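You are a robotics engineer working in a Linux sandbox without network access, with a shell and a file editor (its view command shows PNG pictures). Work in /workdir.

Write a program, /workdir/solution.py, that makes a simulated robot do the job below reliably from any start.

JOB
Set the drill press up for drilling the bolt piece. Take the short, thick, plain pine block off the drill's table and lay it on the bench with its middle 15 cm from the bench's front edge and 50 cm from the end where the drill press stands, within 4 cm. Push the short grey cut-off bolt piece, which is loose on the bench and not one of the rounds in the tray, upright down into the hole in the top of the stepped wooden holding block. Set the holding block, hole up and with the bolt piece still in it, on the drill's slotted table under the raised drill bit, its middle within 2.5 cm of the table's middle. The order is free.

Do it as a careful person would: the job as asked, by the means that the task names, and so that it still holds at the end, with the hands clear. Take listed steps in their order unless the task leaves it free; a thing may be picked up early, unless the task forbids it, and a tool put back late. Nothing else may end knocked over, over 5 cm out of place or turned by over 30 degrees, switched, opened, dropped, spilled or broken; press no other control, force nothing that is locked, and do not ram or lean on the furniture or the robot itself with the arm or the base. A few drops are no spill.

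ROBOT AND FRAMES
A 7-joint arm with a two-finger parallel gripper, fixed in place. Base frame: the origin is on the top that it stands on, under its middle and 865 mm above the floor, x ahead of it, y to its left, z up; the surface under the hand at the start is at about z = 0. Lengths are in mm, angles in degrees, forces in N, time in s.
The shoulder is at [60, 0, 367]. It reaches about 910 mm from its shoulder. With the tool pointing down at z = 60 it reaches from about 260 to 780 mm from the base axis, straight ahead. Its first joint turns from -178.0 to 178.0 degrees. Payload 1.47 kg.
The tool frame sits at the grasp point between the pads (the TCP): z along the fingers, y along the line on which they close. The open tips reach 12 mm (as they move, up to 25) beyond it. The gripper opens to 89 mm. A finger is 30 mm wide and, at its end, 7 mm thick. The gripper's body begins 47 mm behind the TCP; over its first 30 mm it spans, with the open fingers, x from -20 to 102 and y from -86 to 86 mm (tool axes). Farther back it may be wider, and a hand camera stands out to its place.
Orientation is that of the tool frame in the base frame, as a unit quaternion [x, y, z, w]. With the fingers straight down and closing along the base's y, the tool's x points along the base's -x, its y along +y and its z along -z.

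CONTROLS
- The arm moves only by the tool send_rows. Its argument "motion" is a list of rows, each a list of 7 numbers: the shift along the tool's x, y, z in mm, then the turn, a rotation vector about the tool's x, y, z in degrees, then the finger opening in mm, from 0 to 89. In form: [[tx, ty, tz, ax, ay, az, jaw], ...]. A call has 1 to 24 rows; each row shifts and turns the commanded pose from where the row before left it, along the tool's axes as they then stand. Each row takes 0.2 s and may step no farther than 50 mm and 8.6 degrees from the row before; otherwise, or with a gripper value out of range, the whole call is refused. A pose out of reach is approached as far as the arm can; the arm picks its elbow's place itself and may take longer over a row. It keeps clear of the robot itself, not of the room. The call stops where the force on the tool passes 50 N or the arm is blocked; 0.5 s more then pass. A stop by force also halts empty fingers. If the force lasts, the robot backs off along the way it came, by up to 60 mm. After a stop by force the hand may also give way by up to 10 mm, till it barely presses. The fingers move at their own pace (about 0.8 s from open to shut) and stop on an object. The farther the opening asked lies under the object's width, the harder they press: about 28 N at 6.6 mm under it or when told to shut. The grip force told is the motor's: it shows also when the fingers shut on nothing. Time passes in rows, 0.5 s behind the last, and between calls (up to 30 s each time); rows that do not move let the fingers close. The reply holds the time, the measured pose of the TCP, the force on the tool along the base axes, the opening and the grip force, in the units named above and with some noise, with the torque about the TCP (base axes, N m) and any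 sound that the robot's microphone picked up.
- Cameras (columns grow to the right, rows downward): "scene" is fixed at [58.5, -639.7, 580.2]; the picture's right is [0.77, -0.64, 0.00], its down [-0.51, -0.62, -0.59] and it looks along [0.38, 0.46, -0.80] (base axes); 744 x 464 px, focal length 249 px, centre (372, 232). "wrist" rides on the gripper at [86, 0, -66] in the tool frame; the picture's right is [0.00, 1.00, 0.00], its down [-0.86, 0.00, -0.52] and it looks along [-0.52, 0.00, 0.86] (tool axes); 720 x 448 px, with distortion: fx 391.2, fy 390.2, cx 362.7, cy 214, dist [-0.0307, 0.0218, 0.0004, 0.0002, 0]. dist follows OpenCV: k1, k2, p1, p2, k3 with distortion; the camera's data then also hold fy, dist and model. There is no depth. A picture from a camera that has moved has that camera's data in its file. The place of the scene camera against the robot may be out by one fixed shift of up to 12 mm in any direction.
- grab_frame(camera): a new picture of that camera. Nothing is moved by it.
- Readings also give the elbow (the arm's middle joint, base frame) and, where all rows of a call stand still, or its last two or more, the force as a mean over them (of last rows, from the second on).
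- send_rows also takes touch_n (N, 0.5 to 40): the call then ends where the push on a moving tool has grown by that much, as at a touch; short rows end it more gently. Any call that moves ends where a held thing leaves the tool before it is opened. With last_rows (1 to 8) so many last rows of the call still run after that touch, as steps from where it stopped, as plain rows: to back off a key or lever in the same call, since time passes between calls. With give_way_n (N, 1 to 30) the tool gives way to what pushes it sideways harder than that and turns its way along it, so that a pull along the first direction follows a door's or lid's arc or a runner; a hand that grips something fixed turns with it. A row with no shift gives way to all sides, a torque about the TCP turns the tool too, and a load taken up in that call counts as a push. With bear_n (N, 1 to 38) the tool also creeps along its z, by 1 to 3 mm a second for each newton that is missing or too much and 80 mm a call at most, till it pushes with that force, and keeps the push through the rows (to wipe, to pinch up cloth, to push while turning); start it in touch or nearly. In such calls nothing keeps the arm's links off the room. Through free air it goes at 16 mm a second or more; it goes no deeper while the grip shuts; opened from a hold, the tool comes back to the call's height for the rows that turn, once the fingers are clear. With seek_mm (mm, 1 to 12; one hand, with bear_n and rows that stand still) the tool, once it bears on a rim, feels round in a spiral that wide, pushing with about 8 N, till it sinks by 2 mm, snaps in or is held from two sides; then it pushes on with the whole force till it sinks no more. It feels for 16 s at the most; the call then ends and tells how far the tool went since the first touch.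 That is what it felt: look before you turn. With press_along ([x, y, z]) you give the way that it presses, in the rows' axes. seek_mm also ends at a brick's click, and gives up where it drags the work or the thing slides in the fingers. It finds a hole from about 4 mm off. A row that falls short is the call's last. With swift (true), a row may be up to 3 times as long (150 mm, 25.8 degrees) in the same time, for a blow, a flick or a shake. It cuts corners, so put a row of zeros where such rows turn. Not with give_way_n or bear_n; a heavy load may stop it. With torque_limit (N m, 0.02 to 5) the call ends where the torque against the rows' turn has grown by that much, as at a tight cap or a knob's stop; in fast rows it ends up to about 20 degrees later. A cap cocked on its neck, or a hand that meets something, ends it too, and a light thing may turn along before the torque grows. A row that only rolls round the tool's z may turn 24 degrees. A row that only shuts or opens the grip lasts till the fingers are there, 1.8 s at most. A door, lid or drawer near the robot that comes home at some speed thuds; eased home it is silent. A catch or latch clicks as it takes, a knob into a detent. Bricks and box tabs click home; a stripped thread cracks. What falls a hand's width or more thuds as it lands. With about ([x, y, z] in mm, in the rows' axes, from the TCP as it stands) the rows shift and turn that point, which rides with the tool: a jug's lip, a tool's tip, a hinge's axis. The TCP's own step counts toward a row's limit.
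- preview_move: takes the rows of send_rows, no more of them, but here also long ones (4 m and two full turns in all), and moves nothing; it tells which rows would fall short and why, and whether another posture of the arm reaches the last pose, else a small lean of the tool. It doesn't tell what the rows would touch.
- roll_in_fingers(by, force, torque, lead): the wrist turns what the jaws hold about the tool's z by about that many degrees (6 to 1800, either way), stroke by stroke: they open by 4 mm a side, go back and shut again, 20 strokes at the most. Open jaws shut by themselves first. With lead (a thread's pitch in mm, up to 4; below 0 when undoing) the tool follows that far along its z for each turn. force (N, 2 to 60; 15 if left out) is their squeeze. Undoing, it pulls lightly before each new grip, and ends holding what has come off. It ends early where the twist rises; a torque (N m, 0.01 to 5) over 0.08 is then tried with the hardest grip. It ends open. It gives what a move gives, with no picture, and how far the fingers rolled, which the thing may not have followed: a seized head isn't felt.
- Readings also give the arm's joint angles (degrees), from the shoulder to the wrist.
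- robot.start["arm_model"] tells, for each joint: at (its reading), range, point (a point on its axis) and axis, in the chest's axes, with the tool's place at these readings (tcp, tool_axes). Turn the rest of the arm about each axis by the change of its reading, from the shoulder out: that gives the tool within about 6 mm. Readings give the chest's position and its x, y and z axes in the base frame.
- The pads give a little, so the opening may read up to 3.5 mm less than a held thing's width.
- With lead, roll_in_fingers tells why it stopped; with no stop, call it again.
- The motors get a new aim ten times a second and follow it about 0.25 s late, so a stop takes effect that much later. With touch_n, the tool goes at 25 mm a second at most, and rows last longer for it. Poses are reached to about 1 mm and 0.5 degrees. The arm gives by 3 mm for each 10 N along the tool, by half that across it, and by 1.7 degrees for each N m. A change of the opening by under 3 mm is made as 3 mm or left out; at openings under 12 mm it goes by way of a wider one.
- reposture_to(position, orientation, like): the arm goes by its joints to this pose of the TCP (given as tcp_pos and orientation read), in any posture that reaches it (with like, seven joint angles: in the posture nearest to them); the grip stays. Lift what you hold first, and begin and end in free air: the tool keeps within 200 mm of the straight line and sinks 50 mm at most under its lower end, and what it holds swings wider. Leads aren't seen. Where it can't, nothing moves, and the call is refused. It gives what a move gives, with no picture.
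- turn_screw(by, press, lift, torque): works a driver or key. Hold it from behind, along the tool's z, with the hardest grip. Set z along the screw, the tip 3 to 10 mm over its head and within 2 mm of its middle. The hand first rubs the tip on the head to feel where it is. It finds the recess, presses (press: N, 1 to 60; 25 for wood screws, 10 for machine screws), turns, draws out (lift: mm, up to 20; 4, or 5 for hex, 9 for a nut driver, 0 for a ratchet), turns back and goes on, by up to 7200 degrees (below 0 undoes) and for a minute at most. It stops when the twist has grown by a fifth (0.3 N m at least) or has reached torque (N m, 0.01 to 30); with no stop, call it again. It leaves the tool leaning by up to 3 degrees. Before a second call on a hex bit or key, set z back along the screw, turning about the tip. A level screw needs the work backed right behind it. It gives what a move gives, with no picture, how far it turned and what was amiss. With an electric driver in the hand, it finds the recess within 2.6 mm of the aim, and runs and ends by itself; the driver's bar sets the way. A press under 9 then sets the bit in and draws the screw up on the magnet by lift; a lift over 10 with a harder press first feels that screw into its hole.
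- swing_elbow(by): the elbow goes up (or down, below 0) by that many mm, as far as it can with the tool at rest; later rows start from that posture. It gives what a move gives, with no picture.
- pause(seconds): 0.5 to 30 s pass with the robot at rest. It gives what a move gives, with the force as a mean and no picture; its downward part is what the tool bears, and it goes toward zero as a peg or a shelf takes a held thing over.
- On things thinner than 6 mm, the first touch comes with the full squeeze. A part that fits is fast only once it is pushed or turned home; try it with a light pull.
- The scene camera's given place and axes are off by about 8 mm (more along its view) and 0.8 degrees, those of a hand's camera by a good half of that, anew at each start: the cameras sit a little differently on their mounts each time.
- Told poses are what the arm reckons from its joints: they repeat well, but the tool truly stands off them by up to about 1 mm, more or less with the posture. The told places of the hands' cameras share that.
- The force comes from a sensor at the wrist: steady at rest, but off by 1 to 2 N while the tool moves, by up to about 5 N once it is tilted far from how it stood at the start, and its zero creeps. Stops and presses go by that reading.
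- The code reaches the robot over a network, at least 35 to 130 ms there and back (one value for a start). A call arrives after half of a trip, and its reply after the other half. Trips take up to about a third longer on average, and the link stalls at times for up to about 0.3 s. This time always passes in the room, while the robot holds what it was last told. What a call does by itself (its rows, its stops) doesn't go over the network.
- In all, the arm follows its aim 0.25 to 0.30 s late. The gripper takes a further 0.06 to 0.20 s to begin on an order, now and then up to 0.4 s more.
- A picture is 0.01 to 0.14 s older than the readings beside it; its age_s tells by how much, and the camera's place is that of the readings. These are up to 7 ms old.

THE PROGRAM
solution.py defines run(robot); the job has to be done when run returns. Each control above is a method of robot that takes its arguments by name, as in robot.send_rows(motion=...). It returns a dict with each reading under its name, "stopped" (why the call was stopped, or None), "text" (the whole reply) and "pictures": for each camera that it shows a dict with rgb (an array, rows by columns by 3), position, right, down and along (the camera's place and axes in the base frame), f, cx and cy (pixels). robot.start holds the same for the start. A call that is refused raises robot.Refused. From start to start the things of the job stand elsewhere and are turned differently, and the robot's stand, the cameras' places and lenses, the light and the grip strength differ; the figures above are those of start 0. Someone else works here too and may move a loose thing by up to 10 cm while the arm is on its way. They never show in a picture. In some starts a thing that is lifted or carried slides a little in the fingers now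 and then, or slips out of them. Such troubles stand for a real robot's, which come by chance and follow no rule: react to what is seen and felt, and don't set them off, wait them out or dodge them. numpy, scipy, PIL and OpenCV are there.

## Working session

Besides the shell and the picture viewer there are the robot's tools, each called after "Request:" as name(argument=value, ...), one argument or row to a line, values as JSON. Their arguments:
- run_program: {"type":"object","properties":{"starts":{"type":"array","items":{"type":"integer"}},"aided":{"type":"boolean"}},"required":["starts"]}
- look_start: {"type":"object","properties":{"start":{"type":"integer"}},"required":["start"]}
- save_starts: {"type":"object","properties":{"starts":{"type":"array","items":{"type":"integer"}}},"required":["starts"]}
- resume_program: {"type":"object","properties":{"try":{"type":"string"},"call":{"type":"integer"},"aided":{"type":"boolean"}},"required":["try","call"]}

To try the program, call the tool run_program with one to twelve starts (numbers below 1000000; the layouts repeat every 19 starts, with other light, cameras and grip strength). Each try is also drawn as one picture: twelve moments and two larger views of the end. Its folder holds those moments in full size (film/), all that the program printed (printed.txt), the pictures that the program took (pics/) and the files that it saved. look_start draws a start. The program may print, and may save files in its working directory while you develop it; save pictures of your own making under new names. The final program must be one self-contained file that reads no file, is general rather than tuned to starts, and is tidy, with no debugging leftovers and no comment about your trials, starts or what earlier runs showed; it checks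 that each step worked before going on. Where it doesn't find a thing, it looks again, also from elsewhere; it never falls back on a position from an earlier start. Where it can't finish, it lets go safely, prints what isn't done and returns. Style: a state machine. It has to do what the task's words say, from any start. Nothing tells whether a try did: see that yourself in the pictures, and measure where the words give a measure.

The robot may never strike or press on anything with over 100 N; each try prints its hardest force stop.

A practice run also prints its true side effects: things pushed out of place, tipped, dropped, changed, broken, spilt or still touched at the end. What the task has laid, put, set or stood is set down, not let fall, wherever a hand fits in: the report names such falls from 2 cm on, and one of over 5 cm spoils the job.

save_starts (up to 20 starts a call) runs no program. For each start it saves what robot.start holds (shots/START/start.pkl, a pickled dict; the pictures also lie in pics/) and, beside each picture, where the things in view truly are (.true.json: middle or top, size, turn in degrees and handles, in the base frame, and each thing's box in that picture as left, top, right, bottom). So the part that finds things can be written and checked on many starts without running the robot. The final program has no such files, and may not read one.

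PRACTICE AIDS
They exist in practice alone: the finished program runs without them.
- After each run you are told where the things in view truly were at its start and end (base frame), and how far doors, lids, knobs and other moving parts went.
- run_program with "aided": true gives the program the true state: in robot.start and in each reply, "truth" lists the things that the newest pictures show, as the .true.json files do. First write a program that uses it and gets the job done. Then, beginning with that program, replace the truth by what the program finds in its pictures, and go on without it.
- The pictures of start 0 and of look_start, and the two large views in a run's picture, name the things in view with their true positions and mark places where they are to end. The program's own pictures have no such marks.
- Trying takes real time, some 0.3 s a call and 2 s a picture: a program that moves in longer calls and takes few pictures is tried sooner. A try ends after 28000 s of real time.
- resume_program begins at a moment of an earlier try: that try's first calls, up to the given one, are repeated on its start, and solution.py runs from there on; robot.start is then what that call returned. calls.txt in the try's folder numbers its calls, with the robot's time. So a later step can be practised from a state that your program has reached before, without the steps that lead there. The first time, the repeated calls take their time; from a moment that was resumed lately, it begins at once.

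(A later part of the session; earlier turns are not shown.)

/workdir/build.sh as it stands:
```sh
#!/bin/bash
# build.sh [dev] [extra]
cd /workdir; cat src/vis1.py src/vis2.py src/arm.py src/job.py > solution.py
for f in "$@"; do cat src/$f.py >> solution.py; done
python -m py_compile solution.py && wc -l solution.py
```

Request:
run_program(
  starts=[73,74,75,76,77,78,79,80],
  aided=true,
)

```text
start 73: the program ran to its end; ended at 345 s after 285 calls; force stops 0; side effects: none; picture: runs/034_start73/film.png
truly, at the start (base frame, mm): pine packer middle [900.0, 230.0, 151.0], turned 0.0 degrees; cut-off bolt piece middle [615.0, -15.0, 14.0], turned -129.0 degrees; holding block bore top [715.0, -90.0, 23.0], turned 0.0 degrees; split holding block middle [710.0, -89.0, 23.0], turned 0.0 degrees; top of the drill table top [900.0, 250.0, 135.0], turned 0.0 degrees; clamp pad middle [466.0, 115.0, 12.0], slid to 0.0 (shut -34.0, open 58.0); rusty screw clamp middle [455.0, 152.0, 12.0], turned 0.0 degrees; clamp screw middle [561.0, 115.0, 13.0], turned to -0.0 degrees (shut -6120.0, open 10440.0); quill lock lever middle [853.0, 210.0, 407.0], turned to 90.0 degrees (shut 0.0, open 90.0); steel round middle [577.0, 290.0, 9.0], turned 115.0 degrees; vice screw middle [231.0, 170.0, 43.0], turned to -0.0 degrees (shut -4200.0, open 3540.0); thread tap middle [345.0, 275.0, 9.0], turned 80.0 degrees; steel round middle [591.0, 319.0, 9.0], turned 75.0 degrees; brass round middle [622.0, 313.0, 9.0], turned 160.0 degrees; stock tray middle [630.0, 310.0, 8.0], turned 0.0 degrees; aluminium round middle [677.0, 283.0, 9.0], turned 102.0 degrees
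truly, at the end (base frame, mm): cut-off bolt piece middle [663.0, -86.0, 27.0], turned 90.0 degrees; holding block bore top [715.0, -90.0, 23.0], turned 0.0 degrees; split holding block middle [709.0, -90.0, 23.0], turned 0.0 degrees; clamp screw middle [561.0, 115.0, 13.0], turned to -0.0 degrees (shut -6120.0, open 10440.0); right bench drawer middle [630.0, 1.0, -122.0], slid to 0.0 (shut 0.0, open 340.0); clamp pad middle [466.0, 115.0, 12.0], slid to 0.0 (shut -34.0, open 58.0); rusty screw clamp middle [455.0, 152.0, 12.0], turned 0.0 degrees; aluminium round middle [677.0, 283.0, 9.0], turned 102.0 degrees; steel round middle [577.0, 290.0, 9.0], turned 115.0 degrees; stock tray middle [630.0, 310.0, 8.0], turned 0.0 degrees; steel round middle [591.0, 319.0, 9.0], turned 75.0 degrees; drill table middle [897.0, 276.0, 126.0], turned to 0.0 degrees (shut 0.0, open 60.0); aluminium round middle [684.0, 329.0, 9.0], turned -170.0 degrees; brass round middle [651.0, 336.0, 9.0], turned 82.0 degrees; quill lock lever middle [853.0, 210.0, 407.0], turned to 90.0 degrees (shut 0.0, open 90.0)
truly, parts that move: clamp pad slides from -34 (shut) to 58 (open) mm: 0 at the start, 0 to 0 on the way, 0 at the end; clamp screw turns from -6120 (shut) to 10440 (open) degrees: -0 at the start, -0 to -0 on the way, -0 at the end; quill lock lever turns from 0 (shut) to 90 (open) degrees: 90 at the start, 90 to 90 on the way, 90 at the end; vice screw turns from -4200 (shut) to 3540 (open) degrees: -0 at the start, -0 to -0 on the way, -0 at the end; chuck collar turns from 0 (shut) to 360 (open) degrees: -0 at the start, -0 to -0 on the way, -0 at the end; chuck sleeve turns from -290 (shut) to 700 (open) degrees: 0 at the start, 0 to 0 on the way, 0 at the end; drill table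 turns from 0 (shut) to 60 (open) degrees: 0 at the start, 0 to 0 on the way, 0 at the end; belt guard lid turns from 0 (shut) to 105 (open) degrees: -0 at the start, -0 to -0 on the way, -0 at the end
insert_bolt: the bolt piece slipped out of the fingers
put_down: the bolt piece slipped out of the fingers
insert_bolt: the bolt piece slipped out of the fingers
find_bolt: there is no room for a grip
find_bolt: there is no room for a grip
find_bolt: there is no room for a grip
find_bolt: there is no room for a grip
find_bolt: there is no room for a grip
find_bolt: there is no room for a grip
find_bolt: there is no room for a grip
find_bolt: there is no room for a grip
find_bolt: there is no room for a grip
Not done: the bolt piece is not in the holding block's hole

start 74: the program ran to its end; ended at 218 s after 212 calls; force stops 0; side effects: none; picture: runs/034_start74/film.png
truly, at the start (base frame, mm): pine packer middle [693.0, -368.0, 151.0], turned -45.0 degrees; cut-off bolt piece middle [467.0, -340.0, 14.0], turned -18.0 degrees; holding block bore top [434.0, -434.0, 23.0], turned -45.0 degrees; split holding block middle [431.0, -430.0, 23.0], turned -45.0 degrees; top of the drill table top [707.0, -354.0, 135.0], turned -45.0 degrees
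truly, at the end (base frame, mm): pine packer middle [693.0, -368.0, 151.0], turned -45.0 degrees; cut-off bolt piece middle [422.0, -416.0, 60.0], turned -33.0 degrees; holding block bore top [434.0, -434.0, 23.0], turned -45.0 degrees; split holding block middle [431.0, -430.0, 23.0], turned -45.0 degrees; top of the drill table top [707.0, -354.0, 135.0], turned -45.0 degrees; clamp screw middle [372.0, -209.0, 13.0], turned to -0.0 degrees (shut -6120.0, open 10440.0); right bench drawer middle [340.0, -339.0, -122.0], slid to 0.0 (shut 0.0, open 340.0); drill table middle [723.0, -333.0, 126.0], turned to 0.0 degrees (shut 0.0, open 60.0); 9.5 mm drill bit middle [716.0, -360.0, 260.0], turned -45.0 degrees; clamp pad middle [305.0, -142.0, 12.0], slid to 0.0 (shut -34.0, open 58.0); rusty screw clamp middle [323.0, -108.0, 12.0], turned -45.0 degrees; stock tray middle [559.0, -120.0, 8.0], turned -45.0 degrees; steel round middle [507.0, -97.0, 9.0], turned 70.0 degrees; brass round middle [555.0, -112.0, 9.0], turned 115.0 degrees; steel round middle [537.0, -87.0, 9.0], turned 30.0 degrees; table collar middle [800.0, -261.0, 108.0], slid to -0.0 (shut 0.0, open 130.0)
truly, parts that move: clamp screw turns from -6120 (shut) to 10440 (open) degrees: -0 at the start, -0 to -0 on the way, -0 at the end; clamp pad slides from -34 (shut) to 58 (open) mm: 0 at the start, 0 to 0 on the way, 0 at the end; chuck sleeve turns from -290 (shut) to 700 (open) degrees: 0 at the start, 0 to 0 on the way, 0 at the end; work lamp button slides from 0 (shut) to 3 (open) mm: -0 at the start, -0 to -0 on the way, -0 at the end; drill table turns from 0 (shut) to 60 (open) degrees: 0 at the start, 0 to 0 on the way, 0 at the end; table collar slides from 0 (shut) to 130 (open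) mm: -0 at the start, -0 to -0 on the way, -0 at the end; chuck collar turns from 0 (shut) to 360 (open) degrees: -0 at the start, -0 to -0 on the way, -0 at the end; right bench drawer slides from 0 (shut) to 340 (open) mm: 0 at the start, 0 to 0 on the way, 0 at the end
insert_bolt: the bolt piece slipped out of the fingers
find_bolt: there is no room for a grip
find_bolt: there is no room for a grip
find_bolt: there is no room for a grip
find_bolt: there is no room for a grip
find_bolt: there is no room for a grip
find_bolt: there is no room for a grip
find_bolt: there is no room for a grip
find_bolt: there is no room for a grip
find_bolt: there is no room for a grip
find_bolt: there is no room for a grip
find_bolt: there is no room for a grip
find_bolt: there is no room for a grip
find_bolt: there is no room for a grip
Not done: the bolt piece is not in the holding block's hole

start 75: the program ran to its end; ended at 568 s after 432 calls; force stops 0; side effects: none; picture: runs/034_start75/film.png
truly, at the start (base frame, mm): pine packer middle [658.0, -332.0, 151.0], turned -45.0 degrees; cut-off bolt piece middle [404.0, -341.0, 14.0], turned 165.0 degrees; holding block bore top [287.0, -405.0, 23.0], turned -45.0 degrees; split holding block middle [283.0, -401.0, 23.0], turned -45.0 degrees; top of the drill table top [672.0, -318.0, 135.0], turned -45.0 degrees; quill lock lever middle [610.0, -313.0, 407.0], turned to 90.0 degrees (shut 0.0, open 90.0); start button middle [626.0, -359.0, 424.0], slid to -0.0 (shut 0.0, open 4.0); speed dial middle [636.0, -377.0, 454.0], turned to -0.0 degrees (shut 0.0, open 220.0); chuck collar middle [681.0, -324.0, 350.0], turned to -0.0 degrees (shut 0.0, open 360.0); chuck sleeve middle [681.0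, -324.0, 326.0], turned to 0.0 degrees (shut -290.0, open 700.0); stop button middle [655.0, -384.0, 424.0], slid to -0.0 (shut 0.0, open 4.0); 9.5 mm drill bit middle [681.0, -324.0, 260.0], turned -45.0 degrees; feed handle middle [767.0, -355.0, 433.0], turned to -121.3 degrees (shut -122.0, open 48.0); belt guard lid middle [767.0, -221.0, 544.0], turned to -0.0 degrees (shut 0.0, open 105.0); drill table middle [688.0, -298.0, 126.0], turned to 0.0 degrees (shut 0.0, open 60.0); aluminium round middle [537.0, -137.0, 9.0], turned 57.0 degrees
truly, at the end (base frame, mm): pine packer middle [658.0, -332.0, 151.0], turned -46.0 degrees; cut-off bolt piece middle [331.0, -394.0, 5.0], turned 36.0 degrees; holding block bore top [282.0, -403.0, 23.0], turned -44.0 degrees; split holding block middle [279.0, -399.0, 23.0], turned -44.0 degrees; top of the drill table top [672.0, -318.0, 135.0], turned -45.0 degrees; clamp screw middle [337.0, -174.0, 13.0], turned to -0.0 degrees (shut -6120.0, open 10440.0); right bench drawer middle [305.0, -303.0, -122.0], slid to 0.0 (shut 0.0, open 340.0); rusty screw clamp middle [288.0, -73.0, 12.0], turned -45.0 degrees; steel round middle [472.0, -62.0, 9.0], turned 70.0 degrees; stock tray middle [523.0, -85.0, 8.0], turned -45.0 degrees; drill table middle [688.0, -298.0, 125.0], turned to 0.0 degrees (shut 0.0, open 60.0); 9.5 mm drill bit middle [681.0, -324.0, 260.0], turned -45.0 degrees; quill lock lever middle [610.0, -313.0, 407.0], turned to 90.0 degrees (shut 0.0, open 90.0); chuck sleeve middle [681.0, -324.0, 326.0], turned to 0.0 degrees (shut -290.0, open 700.0); start button middle [626.0, -359.0, 424.0], slid to -0.0 (shut 0.0, open 4.0); chuck collar middle [681.0, -324.0, 350.0], turned to -0.0 degrees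 (shut 0.0, open 360.0)
truly, parts that move: quill lock lever turns from 0 (shut) to 90 (open) degrees: 90 at the start, 90 to 90 on the way, 90 at the end; start button slides from 0 (shut) to 4 (open) mm: -0 at the start, -0 to -0 on the way, -0 at the end; speed dial turns from 0 (shut) to 220 (open) degrees: -0 at the start, -0 to -0 on the way, -0 at the end; chuck collar turns from 0 (shut) to 360 (open) degrees: -0 at the start, -0 to -0 on the way, -0 at the end; chuck sleeve turns from -290 (shut) to 700 (open) degrees: 0 at the start, 0 to 0 on the way, 0 at the end; stop button slides from 0 (shut) to 4 (open) mm: -0 at the start, -0 to -0 on the way, -0 at the end; feed handle turns from -122 (shut) to 48 (open) degrees: -121.3 at the start, -121.3 to -121.3 on the way, -121.3 at the end; belt guard lid turns from 0 (shut) to 105 (open) degrees: -0 at the start, -0 to -0 on the way, -0 at the end
insert_bolt: the bolt piece slipped out of the fingers
pick_up: the fingers did not get hold of the bolt piece
pick_up: the fingers did not get hold of the bolt piece
pick_up: the fingers did not get hold of the bolt piece
pick_up: the fingers did not get hold of the bolt piece
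find_bolt: there is no room for a grip
pick_up: the fingers did not get hold of the bolt piece
find_bolt: there is no room for a grip
find_bolt: there is no room for a grip
pick_up: the fingers did not get hold of the bolt piece
pick_up: the fingers did not get hold of the bolt piece
insert_bolt: the bolt piece slipped out of the fingers
Not done: the bolt piece is not in the holding block's hole

start 76: the program ran to its end; ended at 314 s after 239 calls; force stops 0; side effects: none; picture: runs/034_start76/film.png
truly, at the start (base frame, mm): pine packer middle [728.0, -403.0, 151.0], turned -45.0 degrees; workbench top [148.0, 205.0, 0.0], turned -45.0 degrees; cut-off bolt piece middle [544.0, -384.0, 14.0], turned -86.0 degrees; holding block bore top [444.0, -434.0, 23.0], turned -45.0 degrees; split holding block middle [441.0, -430.0, 23.0], turned -45.0 degrees; top of the drill table top [743.0, -389.0, 135.0], turned -45.0 degrees; rusty screw clamp middle [358.0, -143.0, 12.0], turned -45.0 degrees; clamp pad middle [340.0, -178.0, 12.0], slid to 0.0 (shut -34.0, open 58.0); clamp screw middle [407.0, -244.0, 13.0], turned to -0.0 degrees (shut -6120.0, open 10440.0); quill lock lever middle [681.0, -384.0, 407.0], turned to 90.0 degrees (shut 0.0, open 90.0); vice screw middle [213.0, 28.0, 43.0], turned to -0.0 degrees (shut -4200.0, open 3540.0); thread tap middle [368.0, 22.0, 9.0], turned 35.0 degrees; steel round middle [542.0, -132.0, 9.0], turned 70.0 degrees; steel round middle [572.0, -122.0, 9.0], turned 30.0 degrees; dip pot middle [552.0, 29.0, 25.0], turned -45.0 degrees; centre punch middle [431.0, 78.0, 4.0], turned 45.0 degrees
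truly, at the end (base frame, mm): pine packer middle [728.0, -403.0, 151.0], turned -45.0 degrees; workbench top [148.0, 205.0, 0.0], turned -45.0 degrees; cut-off bolt piece middle [442.0, -431.0, 36.0], turned 35.0 degrees; holding block bore top [442.0, -431.0, 23.0], turned -45.0 degrees; split holding block middle [439.0, -427.0, 23.0], turned -45.0 degrees; top of the drill table top [743.0, -389.0, 135.0], turned -45.0 degrees; clamp screw middle [407.0, -244.0, 13.0], turned to -0.0 degrees (shut -6120.0, open 10440.0); quill lock lever middle [681.0, -384.0, 407.0], turned to 90.0 degrees (shut 0.0, open 90.0); 9.5 mm drill bit middle [751.0, -395.0, 260.0], turned -45.0 degrees; start button middle [697.0, -430.0, 424.0], slid to -0.0 (shut 0.0, open 4.0); rusty screw clamp middle [358.0, -143.0, 12.0], turned -45.0 degrees; chuck sleeve middle [751.0, -395.0, 326.0], turned to 0.0 degrees (shut -290.0, open 700.0); aluminium round middle [608.0, -208.0, 9.0], turned 57.0 degrees; right bench drawer middle [376.0, -374.0, -122.0], slid to 0.0 (shut 0.0, open 340.0); chuck collar middle [751.0, -395.0, 350.0], turned to -0.0 degrees (shut 0.0, open 360.0); drill table middle [759.0, -369.0, 126.0], turned to 0.0 degrees (shut 0.0, open 60.0)
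truly, parts that move: clamp pad slides from -34 (shut) to 58 (open) mm: 0 at the start, 0 to 0 on the way, 0 at the end; clamp screw turns from -6120 (shut) to 10440 (open) degrees: -0 at the start, -0 to -0 on the way, -0 at the end; quill lock lever turns from 0 (shut) to 90 (open) degrees: 90 at the start, 90 to 90 on the way, 90 at the end; vice screw turns from -4200 (shut) to 3540 (open) degrees: -0 at the start, -0 to -0 on the way, -0 at the end; start button slides from 0 (shut) to 4 (open) mm: -0 at the start, -0 to -0 on the way, -0 at the end; speed dial turns from 0 (shut) to 220 (open) degrees: -0 at the start, -0 to -0 on the way, -0 at the end; stop button slides from 0 (shut) to 4 (open) mm: -0 at the start, -0 to -0 on the way, -0 at the end; chuck collar turns from 0 (shut) to 360 (open) degrees: -0 at the start, -0 to -0 on the way, -0 at the end
insert_bolt: the bolt piece slipped out of the fingers
insert_bolt: the bolt piece slipped out of the fingers
The drill press is set up.

start 77: the program ran to its end; ended at 235 s after 240 calls; force stops 0; side effects: none; picture: runs/034_start77/film.png
truly, at the start (base frame, mm): pine packer middle [764.0, -367.0, 151.0], turned -45.0 degrees; workbench top [184.0, 240.0, 0.0], turned -45.0 degrees; cut-off bolt piece middle [325.0, -365.0, 14.0], turned -178.0 degrees; holding block bore top [407.0, -510.0, 23.0], turned -45.0 degrees; split holding block middle [403.0, -505.0, 23.0], turned -45.0 degrees; top of the drill table top [778.0, -353.0, 135.0], turned -45.0 degrees; quill lock lever middle [716.0, -348.0, 407.0], turned to 90.0 degrees (shut 0.0, open 90.0)
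truly, at the end (base frame, mm): pine packer middle [764.0, -367.0, 151.0], turned -45.0 degrees; workbench top [184.0, 240.0, 0.0], turned -45.0 degrees; cut-off bolt piece middle [392.0, -499.0, 60.0], turned -168.0 degrees; holding block bore top [407.0, -510.0, 23.0], turned -45.0 degrees; split holding block middle [403.0, -505.0, 23.0], turned -45.0 degrees; top of the drill table top [778.0, -353.0, 135.0], turned -45.0 degrees; right bench drawer middle [411.0, -339.0, -122.0], slid to 0.0 (shut 0.0, open 340.0); clamp screw middle [443.0, -209.0, 13.0], turned to -0.0 degrees (shut -6120.0, open 10440.0); rusty screw clamp middle [394.0, -108.0, 12.0], turned -45.0 degrees; 9.5 mm drill bit middle [787.0, -360.0, 260.0], turned -45.0 degrees; drill table middle [794.0, -333.0, 126.0], turned to 0.0 degrees (shut 0.0, open 60.0); quill lock lever middle [716.0, -348.0, 407.0], turned to 90.0 degrees (shut 0.0, open 90.0)
truly, parts that move: quill lock lever turns from 0 (shut) to 90 (open) degrees: 90 at the start, 90 to 90 on the way, 90 at the end; start button slides from 0 (shut) to 4 (open) mm: -0 at the start, -0 to -0 on the way, -0 at the end; speed dial turns from 0 (shut) to 220 (open) degrees: -0 at the start, -0 to -0 on the way, -0 at the end; stop button slides from 0 (shut) to 4 (open) mm: -0 at the start, -0 to -0 on the way, -0 at the end; quill slides from -36 (shut) to 14 (open) mm: -36 at the start, -36 to -36 on the way, -36 at the end; chuck collar turns from 0 (shut) to 360 (open) degrees: -0 at the start, -0 to -0 on the way, -0 at the end; clamp screw turns from -6120 (shut) to 10440 (open) degrees: -0 at the start, -0 to -0 on the way, -0 at the end; chuck sleeve turns from -290 (shut) to 700 (open) degrees: 0 at the start, 0 to 0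 on the way, 0 at the end
insert_bolt: the bolt piece slipped out of the fingers
find_bolt: there is no room for a grip
find_bolt: there is no room for a grip
find_bolt: there is no room for a grip
find_bolt: there is no room for a grip
find_bolt: there is no room for a grip
find_bolt: there is no room for a grip
find_bolt: there is no room for a grip
find_bolt: there is no room for a grip
find_bolt: there is no room for a grip
find_bolt: there is no room for a grip
find_bolt: there is no room for a grip
find_bolt: there is no room for a grip
find_bolt: there is no room for a grip
Not done: the bolt piece is not in the holding block's hole

start 78: the program ran to its end; ended at 244 s after 234 calls; force stops 0; side effects: none; picture: runs/034_start78/film.png
truly, at the start (base frame, mm): pine packer middle [799.0, -403.0, 151.0], turned -45.0 degrees; workbench top [219.0, 205.0, 0.0], turned -45.0 degrees; cut-off bolt piece middle [373.0, -278.0, 14.0], turned -169.0 degrees; holding block bore top [454.0, -597.0, 23.0], turned -45.0 degrees; split holding block middle [451.0, -592.0, 23.0], turned -45.0 degrees; top of the drill table top [813.0, -389.0, 135.0], turned -45.0 degrees; vice screw middle [283.0, 28.0, 43.0], turned to -0.0 degrees (shut -4200.0, open 3540.0); thread tap middle [438.0, 22.0, 9.0], turned 35.0 degrees; vice jaw middle [219.0, 92.0, 32.0], slid to -0.0 (shut -35.0, open 30.0)
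truly, at the end (base frame, mm): pine packer middle [799.0, -403.0, 151.0], turned -45.0 degrees; workbench top [219.0, 205.0, 0.0], turned -45.0 degrees; cut-off bolt piece middle [418.0, -554.0, 36.0], turned 172.0 degrees; holding block bore top [454.0, -597.0, 23.0], turned -45.0 degrees; split holding block middle [451.0, -592.0, 23.0], turned -45.0 degrees; top of the drill table top [813.0, -389.0, 135.0], turned -45.0 degrees; right bench drawer middle [446.0, -374.0, -122.0], slid to 0.0 (shut 0.0, open 340.0); clamp screw middle [478.0, -244.0, 13.0], turned to -0.0 degrees (shut -6120.0, open 10440.0); clamp pad middle [411.0, -178.0, 12.0], slid to 0.0 (shut -34.0, open 58.0); rusty screw clamp middle [429.0, -143.0, 12.0], turned -45.0 degrees
truly, parts that move: vice screw turns from -4200 (shut) to 3540 (open) degrees: -0 at the start, -0 to -0 on the way, -0 at the end; vice jaw slides from -35 (shut) to 30 (open) mm: -0 at the start, -0 to -0 on the way, -0 at the end; clamp screw turns from -6120 (shut) to 10440 (open) degrees: -0 at the start, -0 to -0 on the way, -0 at the end; clamp pad slides from -34 (shut) to 58 (open) mm: 0 at the start, 0 to 0 on the way, 0 at the end; work lamp button slides from 0 (shut) to 3 (open) mm: -0 at the start, -0 to -0 on the way, -0 at the end; drill table turns from 0 (shut) to 60 (open) degrees: 0 at the start, 0 to 0 on the way, 0 at the end; table collar slides from 0 (shut) to 130 (open) mm: -0 at the start, -0 to -0 on the way, -0 at the end; chuck sleeve turns from -290 (shut) to 700 (open) degrees: 0 at the start, 0 to 0 on the way, 0 at the end
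insert_bolt: the bolt piece slipped out of the fingers
find_bolt: there is no room for a grip
find_bolt: there is no room for a grip
find_bolt: there is no room for a grip
find_bolt: there is no room for a grip
find_bolt: there is no room for a grip
find_bolt: there is no room for a grip
find_bolt: there is no room for a grip
find_bolt: there is no room for a grip
find_bolt: there is no room for a grip
find_bolt: there is no room for a grip
find_bolt: there is no room for a grip
find_bolt: there is no room for a grip
find_bolt: there is no room for a grip
Not done: the bolt piece is not in the holding block's hole

start 79: the program ran to its end; ended at 335 s after 255 calls; force stops 0; side effects: none; picture: runs/034_start79/film.png
truly, at the start (base frame, mm): pine packer middle [764.0, -367.0, 151.0], turned -45.0 degrees; workbench top [184.0, 240.0, 0.0], turned -45.0 degrees; cut-off bolt piece middle [368.0, -230.0, 14.0], turned 35.0 degrees; holding block bore top [463.0, -326.0, 23.0], turned -45.0 degrees; split holding block middle [460.0, -321.0, 23.0], turned -45.0 degrees; top of the drill table top [778.0, -353.0, 135.0], turned -45.0 degrees
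truly, at the end (base frame, mm): pine packer middle [764.0, -367.0, 151.0], turned -45.0 degrees; workbench top [184.0, 240.0, 0.0], turned -45.0 degrees; cut-off bolt piece middle [414.0, -327.0, 36.0], turned -78.0 degrees; holding block bore top [414.0, -327.0, 23.0], turned -43.0 degrees; split holding block middle [410.0, -323.0, 23.0], turned -43.0 degrees; top of the drill table top [778.0, -353.0, 135.0], turned -45.0 degrees; clamp screw middle [443.0, -209.0, 13.0], turned to -0.0 degrees (shut -6120.0, open 10440.0); clamp pad middle [376.0, -142.0, 12.0], slid to 0.0 (shut -34.0, open 58.0); rusty screw clamp middle [394.0, -108.0, 12.0], turned -45.0 degrees; quill lock lever middle [716.0, -348.0, 407.0], turned to 90.0 degrees (shut 0.0, open 90.0); right bench drawer middle [411.0, -339.0, -122.0], slid to 0.0 (shut 0.0, open 340.0); aluminium round middle [644.0, -173.0, 9.0], turned 57.0 degrees; steel round middle [578.0, -97.0, 9.0], turned 70.0 degrees; 9.5 mm drill bit middle [787.0, -360.0, 260.0], turned -45.0 degrees; brass round middle [625.0, -112.0, 9.0], turned 115.0 degrees; stock tray middle [629.0, -120.0, 8.0], turned -45.0 degrees
truly, parts that move: quill lock lever turns from 0 (shut) to 90 (open) degrees: 90 at the start, 90 to 90 on the way, 90 at the end; start button slides from 0 (shut) to 4 (open) mm: -0 at the start, -0 to -0 on the way, -0 at the end; speed dial turns from 0 (shut) to 220 (open) degrees: -0 at the start, -0 to -0 on the way, -0 at the end; stop button slides from 0 (shut) to 4 (open) mm: -0 at the start, -0 to -0 on the way, -0 at the end; quill slides from -36 (shut) to 14 (open) mm: -36 at the start, -36 to -36 on the way, -36 at the end; chuck collar turns from 0 (shut) to 360 (open) degrees: -0 at the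 start, -0 to -0 on the way, -0 at the end; clamp screw turns from -6120 (shut) to 10440 (open) degrees: -0 at the start, -0 to -0 on the way, -0 at the end; chuck sleeve turns from -290 (shut) to 700 (open) degrees: 0 at the start, 0 to 0 on the way, 0 at the end
pick_up: the hand met something on its way
insert_bolt: the bolt piece slipped out of the fingers
insert_bolt: the bolt piece slipped out of the fingers
The drill press is set up.

start 80: the program ran to its end; ended at 386 s after 331 calls; force stops 0; side effects: none; picture: runs/034_start80/film.png
truly, at the start (base frame, mm): pine packer middle [728.0, -332.0, 151.0], turned -45.0 degrees; workbench top [148.0, 276.0, 0.0], turned -45.0 degrees; cut-off bolt piece middle [701.0, -142.0, 14.0], turned -39.0 degrees; holding block bore top [444.0, -417.0, 23.0], turned -45.0 degrees; split holding block middle [441.0, -413.0, 23.0], turned -45.0 degrees; top of the drill table top [743.0, -318.0, 135.0], turned -45.0 degrees; quill lock lever middle [681.0, -313.0, 407.0], turned to 90.0 degrees (shut 0.0, open 90.0); start button middle [697.0, -359.0, 424.0], slid to -0.0 (shut 0.0, open 4.0); speed dial middle [707.0, -377.0, 454.0], turned to -0.0 degrees (shut 0.0, open 220.0); stop button middle [726.0, -384.0, 424.0], slid to -0.0 (shut 0.0, open 4.0)
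truly, at the end (base frame, mm): pine packer middle [728.0, -332.0, 151.0], turned -45.0 degrees; cut-off bolt piece middle [405.0, -387.0, 27.0], turned 35.0 degrees; holding block bore top [444.0, -417.0, 23.0], turned -45.0 degrees; split holding block middle [441.0, -413.0, 23.0], turned -45.0 degrees; top of the drill table top [743.0, -318.0, 135.0], turned -45.0 degrees; clamp screw middle [407.0, -174.0, 13.0], turned to -0.0 degrees (shut -6120.0, open 10440.0); right bench drawer middle [376.0, -303.0, -122.0], slid to 0.0 (shut 0.0, open 340.0); aluminium round middle [608.0, -137.0, 9.0], turned 57.0 degrees; rusty screw clamp middle [358.0, -73.0, 12.0], turned -45.0 degrees; drill table middle [759.0, -298.0, 126.0], turned to 0.0 degrees (shut 0.0, open 60.0); steel round middle [542.0, -62.0, 9.0], turned 70.0 degrees; stock tray middle [594.0, -85.0, 8.0], turned -45.0 degrees; 9.5 mm drill bit middle [751.0, -324.0, 260.0], turned -45.0 degrees; brass round middle [590.0, -77.0, 9.0], turned 115.0 degrees; aluminium round middle [646.0, -109.0, 9.0], turned 145.0 degrees; steel round middle [572.0, -51.0, 9.0], turned 30.0 degrees
truly, parts that move: quill lock lever turns from 0 (shut) to 90 (open) degrees: 90 at the start, 90 to 90 on the way, 90 at the end; start button slides from 0 (shut) to 4 (open) mm: -0 at the start, -0 to -0 on the way, -0 at the end; speed dial turns from 0 (shut) to 220 (open) degrees: -0 at the start, -0 to -0 on the way, -0 at the end; stop button slides from 0 (shut) to 4 (open) mm: -0 at the start, -0 to -0 on the way, -0 at the end; quill slides from -36 (shut) to 14 (open) mm: -36 at the start, -36 to -36 on the way, -36 at the end; chuck collar turns from 0 (shut) to 360 (open) degrees: -0 at the start, -0 to -0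 on the way, -0 at the end; chuck sleeve turns from -290 (shut) to 700 (open) degrees: 0 at the start, 0 to 0 on the way, 0 at the end; clamp screw turns from -6120 (shut) to 10440 (open) degrees: -0 at the start, -0 to -0 on the way, -0 at the end
insert_bolt: the bolt piece slipped out of the fingers
pick_up: the bolt piece is no longer where it was
insert_bolt: the bolt piece slipped out of the fingers
find_bolt: there is no room for a grip
find_bolt: there is no room for a grip
find_bolt: there is no room for a grip
find_bolt: there is no room for a grip
find_bolt: there is no room for a grip
find_bolt: there is no room for a grip
find_bolt: there is no room for a grip
find_bolt: there is no room for a grip
Not done: the bolt piece is not in the holding block's hole
```

```bash
cd /workdir; ./build.sh
for s in 73 74 77 78 80; do echo $s; grep -n "note bolt" runs/034_start$s/trace.txt | tail -1; grep "PIC.*cut" runs/034_start$s/trace.txt | tail -1; done; echo; grep -B1 -A14 "note bolt" runs/034_start75/trace.txt | sed -n 34,66p | cut -c1-170; grep -B3 "!! pick_up" runs/034_start79/trace.txt runs/034_start80/trace.txt -h | cut -c1-190
```

```text
1545 solution.py
73
295:   note bolt piece [-314.5  115.1   19. ] y0.5 s1.00 [26.6 10.   9.7]
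285 PIC  pin [-80.  432.8 151. ] y0 t0 cut [-314.3  114.8   27. ] y90 t90 spl [-268.2  111.2   23. ] y0 t0
74
220:   note bolt piece [-236.4  203.1   46.5] y0.0 s1.00 [10.  10.  26.6]
212 PIC  pin [-78.8 428.1 151. ] y-45 t0 cut [-235.5  201.8   60. ] y-33 t0 spl [-219.2  198.4   23. ] y-45 t0
77
238:   note bolt piece [-248.8   71.9   46.5] y0.0 s1.00 [10.  10.  26.6]
240 PIC  pin [-79.3 427.7 151. ] y-45 t0 cut [-249.    71.3   60. ] y-168 t0 spl [-236.9   74.9   23. ] y-45 t0
78
235:   note bolt piece [-239.8   53.2   19. ] y0.0 s1.00 [10.  10.  26.6]
234 PIC  pin [-78.3 430.7 151. ] y-45 t0 cut [-239.3   53.8   36. ] y172 t0 spl [-189.1   50.5   23. ] y-45 t0
80
331:   note bolt piece [-266.8  160.4   19. ] y-54.3 s1.00 [26.6 10.   9.7]
331 PIC  pin [-80.9 430.5 151. ] y-45 t0 cut [-268.1  161.6   27. ] y35 t90 spl [-224.3  169.1   23. ] y-45 t0

56 repo 0  t76 [-334.9  123.8  227.9] az-61 l31 F [0.6 0.3 0.9] g 34.4 0.1 [-60 -11  -1 162   0  -2   0] 
57 send 1  t77 [-334.6  123.8  227.8] az-61 l31 F [0.4 0.2 1. ] g 88.7 0.0 [-60 -11  -1 162   0  -2   0] 
--
68 PIC  pin [-80.  428.5 151. ] y-45 t0 cut [-293.5  131.5   52. ] y-151 t89 spl [-296.3  114.6   23. ] y-45 t0
   note bolt piece [-293.2  130.3   46.5] y-57.5 s1.00 [26.6 10.   9.7]
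== pick_up
69 send 1  t88 [-292.9  129.7  150.9] az-59 l5 F [ 0.1 -0.5  0.3] g 48.8 0.1 [-57  13  -2 136   1  26   0] 
70 repo 0  t91 [-293.2  129.7  116.2] az-147 l0 F [-0.2 -0.3  0.1] g 48.8 0.1 [-56  20  -3 131   2  29  87] 
72 PIC  pin [-80.  428.5 151. ] y-45 t0 cut [-293.5  132.9   52. ] y-151 t89 spl [-296.3  114.6   23. ] y-45 t0
   note bolt piece [-294.9  131.7   46.5] y-57.5 s0.69 [26.6 10.   9.7]
73 send 1  t93 [-294.9  132.7  117.6] az-147 l0 F [-0.3 -0.4  0. ] g 48.8 0.0 [-56  19  -3 132   2  29  88] 
74 send 9 {'touch_n': 8} t96 [-295.   131.7   75.9] az-147 l-0 F [-0.2 -0.5  0.2] g 48.8 0.1 [-56  26  -3 131   3  23  86] 
75 send 13 {'touch_n': 3} t99 [-294.9  131.5   69.7] az-148 l0 F [-0.2 -0.3  0.1] g 48.8 0.5 [-56  27  -3 131   3  22  87] stopped in row 13: the force on the tool change
76 send 3  t100 [-295.8  131.8   71.7] az-148 l0 F [-0.1 -0.3  0.3] g 48.8 0.0 [-56  27  -3 131   3  23  87] 
77 send 1  t101 [-295.6  131.7   72.1] az-148 l0 F [-0.1 -0.4  0.4] g 0.0 18.3 [-56  26  -3 131   3  23  87] 
78 send 1  t102 [-295.5  131.8   72.1] az-148 l-0 F [-0.4 -0.2  0.5] g 0.0 17.9 [-56  26  -3 131   3  23  87] 
!! pick_up: the fingers did not get hold of the bolt piece
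== recover
79 send 1  t104 [-295.5  131.8   72.1] az-148 l-0 F [-0.5 -0.2  0.9] g 22.0 0.1 [-56  26  -3 131   3  23  87] 
80 send 5 {'touch_n': 12} t106 [-295.5  131.4  116.5] az-148 l0 F [-0.3 -0.1  0. ] g 22.0 0.0 [-55  20  -4 132   3  29  87] 
== find_bolt
81 repo 0  t108 [-315.6  127.8  171.5] az-104 l15 F [ 0.1 -0.5  0.2] g 22.0 0.0 [-49   5  -9 144 -27  23  71] 
82 repo 0  t109 [-325.2  125.7  199.5] az-83 l23 F [0.5 0.2 0.5] g 22.0 0.1 [-51  -3 -12 152 -42  13  59] 
83 repo 0  t110 [-329.8  125.4  214.1] az-72 l27 F [ 0.4 -0.2  1. ] g 22.0 0.0 [-70  -7   5 157 -36   4  42] 
--
96 PIC  pin [-80.  428.5 151. ] y-46 t0 cut [-338.1  160.5    5. ] y17 t90 spl [-301.3  115.3   23. ] y-44 t0
   note bolt piece [-337.5  158.9    0. ] y106.1 s1.00 [26.6 10.   9.7]
== pick_up
97 send 1  t124 [-317.3  154.1  109.3] az-57 l-5 F [ 0.1 -0.6 -0.2] g 48.8 0.0 [-58  19   1 133  -1  33   1] 
98 repo 0  t126 [-319.7  160.3  100.8] az-83 l4 F [ 0.  -0.3  0.1] g 48.8 0.0 [-50  17  -6 141  -1  18  29] 
99 repo 0  t128 [-322.3  165.4   91.7] az-110 l13 F [ 0.1 -0.7  0.7] g 48.8 0.1 [-28  20 -24 144 -16  12  75] 
100 repo 0  t129 [-324.6  172.1   83.3] az-137 l21 F [ 0.6 -0.9  0. ] g 48.8 0.0 [-12  26 -34 139 -20  22 112] 
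101 repo 0  t131 [-326.9  178.5   74.5] az-164 l30 F [ 0.1 -0.5 -0.8] g 48.8 0.0 [-12  34 -31 126 -12  42 134] 
   note bolt piece [-456.3  243.1    0. ] y0.0 s0.88 [10.  10.  26.6]
44 send 1  t59 [-455.9  243.1   86.1] az-36 l-0 F [ 0.2  0.2 -0.1] g 31.7 0.0 [-37  16   0 146   0  18   0] 
45 send 10 {'touch_n': 8} t62 [-456.6  242.5   47.1] az-37 l0 F [-0.8  1.   3.7] g 31.7 0.0 [-37  24   0 145   0  11   0] stopped in row 10: the force on the tool changed by as much as was a
!! pick_up: the hand met something on its way
--
108 repo 0  t142 [-225.7  257.9   90.7] az-38 l31 F [0.1 0.1 0. ] g 32.5 0.0 [-40  36   2 130   2 -17  -3] 
109 repo 0  t144 [-237.3  256.    72.2] az-37 l58 F [-0.1  0.3  0.3] g 32.5 0.0 [-40  56   1 132  -2 -66  -1] 
111 PIC  pin [-80.9 430.5 151. ] y-45 t0 cut [-161.5  258.7    5. ] y52 t90 spl [-224.3  169.1   23. ] y-45 t0
!! pick_up: the bolt piece is no longer where it was
```

```bash
cd /workdir; sed -n '/^class Shape/,/^def fit_shape/p' src/vis2.py | grep -v "^$" | head -62; grep -n "^BLOCK_HEIGHT\|^BOLT_\|^SEATED\|def tip_reach" -A1 src/vis*.py | cut -c1-150 | grep -v "^--" | head; grep -B7 "!! pick_up" runs/034_start75/trace.txt | grep "PIC\|note\|touch_n': 3\|send 1 " | cut -c1-150 | sed 's/pin \[[^]]*\] y[-0-9]* t0//' | awk 'NR>4' | grep -v "g 0.0 1[78].[0-9] .*XX" | head -30
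```

```text
class Shape:
    """A thing's outline from above: level faces (x from, x to, y from, y to, height) in a row along its x.
    For a thing that has tipped over, tops are the bearings from its x of the sides that may go on top.
    """
    def __init__(self, *faces, tops=()):
        self.faces, self.tops = faces, tops
        self.size = np.max(faces, axis=0)[[1, 3, 4]] * (2, 2, 1)
        self.period = 360 if len(tops) == 1 else 180
        rim = []
        for x0, x1, y0, y1, z in faces:
            xs = np.linspace(x0 + 5, x1 - 5, 18 // len(faces))
            rim += [(x, y, z, 0, side) for y, side in ((y0, -1), (y1, 1)) for x in xs]
        for (_, _, y0, y1, z), side in ((faces[0], -1), (faces[-1], 1)):
            ys = np.linspace(y0 + 5, y1 - 5, int((y1 - y0) / 4) + 1)
            rim += [(side * self.size[0] / 2, y, z, side, 0) for y in ys]
        rim = np.array(rim, float)
        self.rim, self.heights, self.normals = rim[:, 0] + 1j * rim[:, 1], rim[:, 2], rim[:, 3] + 1j * rim[:, 4]
    def width(self, turn):
        """The width of its middle between the fingers of a hand that faces this bearing from its x."""
        x0, x1, y0, y1, _ = self.faces[len(self.faces) // 2]
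        return x1 - x0 if turn % 180 else y1 - y0
class Sighting:
    """A thing of some shape as found: the middle of its underside, its turn, and how well it fitted."""
    def __init__(self, shape, middle, yaw, score=1.0):
        self.shape, self.middle, self.yaw, self.score = shape, np.asarray(middle, float), float(yaw), float(score)
def best_of(sightings):
    return max(sightings, key=lambda sighting: sighting.score)
def sample(view, image, xy, z):
    """Values of an image at points whose level places are given as complex numbers."""
    px = view.pixel(np.stack(np.broadcast_arrays(xy.real, xy.imag, z), -1)).astype(np.float32)
    return np.concatenate([cv2.remap(image, px[i:i + 30000], None, cv2.INTER_LINEAR) for i in range(0, len(px), 30000)])
def outline_contrast(view, image, shape, floor, poses, offset):
    """For each pose (x, y, yaw), how much more evidence lies just inside the outline than just outside."""
    turn = np.exp(1j * np.radians(poses[:, 2:]))
    rim, normals = poses[:, :1] + 1j * poses[:, 1:2] + turn * shape.rim, turn * shape.normals
    facing = ((complex(*view.eye[:2]) - rim) * normals.conj()).real > 0
    inner = sample(view, image, rim - offset * normals, floor + shape.heights)
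    outer = sample(view, image, rim + offset * normals, floor + np.where(facing, 0.0, shape.heights))
    seen = inner[..., 1] * outer[..., 1]
    return ((inner[..., 0] - outer[..., 0]) * seen).mean(1) / np.maximum(seen.mean(1), 0.6)
def fit_shape(views, evidence, shape, near, reach, yaw=None):
src/vis1.py:59:def tip_reach(gap):
src/vis1.py-60-    """How far the finger tips stand beyond the TCP at this opening."""
src/vis2.py:164:BLOCK_HEIGHT = 46.5
src/vis2.py:165:BOLT_WIDTH, BOLT_LENGTH = 9.7, 26.6
src/vis2.py:166:BOLT_CAP = 23.0            # height of the middle of a standing bolt piece's grey top
src/vis2.py:167:SEATED_HEIGHT = 49.6       # of the bolt piece's top when it is home in the holding block
src/vis2.py-168-BLOCK = Shape((-86.5, -31, -24, 24, 19), (-31, 31, -23.5, 23.5, BLOCK_HEIGHT), (31, 86.5, -24, 24, 19))
src/vis2.py:175:BOLT_LYING = Shape((-BOLT_LENGTH / 2, BOLT_LENGTH / 2, -5, 5, BOLT_WIDTH), tops=(0,))
src/vis2.py-176-
78 send 1  t102 [-295.5  131.8   72.1] az-148 l-0 F [-0.4 -0.2  0.5] g 0.0 17.9 [-56  26  -3 131   3  23  87] 
   note bolt piece [-339.5  159.8    0. ] y106.1 s0.84 [26.6 10.   9.7]
104 send 1  t133 [-329.1  178.7   74.7] az-164 l30 F [ 0.6 -0.3 -0.7] g 48.8 0.1 [-12  34 -31 127 -12  41 134] 
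106 send 13 {'touch_n': 3} t138 [-328.1  178.4   27.3] az-164 l30 F [ 0.5 -0.6 -0.1] g 48.8 0.0 [-14  42 -28 124 -10  36 134] stopped in row 12: the f
108 send 1  t141 [-328.2  178.6   29. ] az-164 l30 F [ 0.6 -0.9 -0.6] g 0.0 18.5 [-14  41 -28 124 -10  36 134] 
109 send 1  t142 [-328.2  178.6   29. ] az-164 l30 F [ 0.7 -0.7 -0.5] g 0.0 19.3 [-14  41 -28 124 -10  36 134] 
   note bolt piece [-338.2  160.3    0. ] y106.2 s0.78 [26.6 10.   9.7]
135 send 1  t174 [-333.7  175.4   73.5] az28 l-15 F [ 0.2 -0.4 -0.3] g 60.4 0.1 [-25  24 -24 138 -12  24 -64] 
137 send 13 {'touch_n': 3} t180 [-333.7  175.7   24.1] az29 l-15 F [ 0.5 -0.5  0.8] g 60.8 0.2 [-26  34 -21 136 -11  17 -63] stopped in row 13: the fo
139 send 1  t183 [-333.9  177.1   30. ] az29 l-15 F [-0.2  3.4 11. ] g 0.0 17.8 [-26  33 -22 136 -11  18 -63] 
140 send 1  t184 [-333.9  177.1   30. ] az29 l-15 F [-0.2  3.6 11. ] g 0.0 18.0 [-26  33 -22 136 -11  18 -63] 
   note bolt piece [-329.6  153.1    0. ] y96.1 s0.78 [26.6 10.   9.7]
166 send 1  t216 [-324.5  174.1   74.8] az-150 l30 F [ 0.9 -0.8 -0.2] g 72.8 0.0 [  0  36 -41 132 -10  32 121] 
168 send 13 {'touch_n': 3} t222 [-324.2  173.8   24.8] az-150 l30 F [ 0.9 -0.8 -0.3] g 72.8 0.0 [ -5  44 -35 129  -6  26 121] 
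170 send 1  t224 [-323.1  175.1   28.4] az-150 l29 F [1.3 0.  4.2] g 0.0 17.2 [ -5  43 -36 129  -6  27 121] 
171 send 1  t225 [-323.1  175.1   28.4] az-150 l29 F [1.2 0.  4.1] g 0.0 17.3 [ -5  43 -36 129  -6  27 121] 
   note bolt piece [-326.3  151.4    0. ] y96.9 s0.75 [26.6 10.   9.7]
210 send 1  t272 [-321.1  173.    74.6] az-149 l30 F [ 0.4 -0.6 -0.4] g 72.8 0.1 [  0  36 -41 131  -9  32 119] 
212 send 13 {'touch_n': 3} t278 [-321.5  173.1   25. ] az-149 l30 F [ 0.4 -0.7 -0.2] g 72.8 0.1 [ -4  44 -36 129  -6  26 120] 
214 send 1  t281 [-320.5  173.4   28.5] az-150 l30 F [0.9 0.5 4.3] g 0.0 19.4 [ -4  44 -36 129  -6  27 120] 
215 send 1  t282 [-320.5  173.4   28.5] az-149 l30 F [1.  0.6 4.4] g 0.0 19.5 [ -4  44 -36 129  -6  27 120] 
   note bolt piece [-324.   149.6    0. ] y99.2 s0.73 [26.6 10.   9.7]
278 send 1  t353 [-319.9  171.5   74.4] az-147 l30 F [ 0.4 -0.4 -0.3] g 72.8 0.0 [ -1  36 -41 132 -12  30 119] 
280 send 15 {'touch_n': 3} t359 [-318.1  171.7   24.5] az-147 l30 F [ 0.1 -1.  -0.2] g 72.8 0.1 [ -5  44 -36 130  -8  24 120] 
282 send 1  t362 [-317.6  171.7   28.4] az-147 l30 F [ 1.4 -2.   4. ] g 0.0 19.7 [ -5  44 -36 129  -8  25 119] 
283 send 1  t363 [-317.6  171.7   28.4] az-147 l30 F [ 1.5 -2.   3.9] g 0.0 19.5 [ -5  44 -36 129  -8  25 119] 
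   note bolt piece [-323.7  150.5    0. ] y107.7 s0.75 [26.6 10.   9.7]
317 send 1  t405 [-317.6  172.    74.9] az-150 l30 F [ 0.5 -0.7 -0.3] g 60.4 0.1 [ -2  36 -40 130  -9  33 120] 
319 send 13 {'touch_n': 3} t411 [-317.6  171.3   25.4] az-150 l30 F [ 0.4 -0.6  0.1] g 60.4 0.0 [ -5  44 -36 128  -6  27 121] stopped in row 13: the f
321 send 1  t414 [-317.4  171.1   28.4] az-150 l30 F [0.6 0.  2.7] g 0.0 18.4 [ -5  44 -36 128  -6  27 121] 
```

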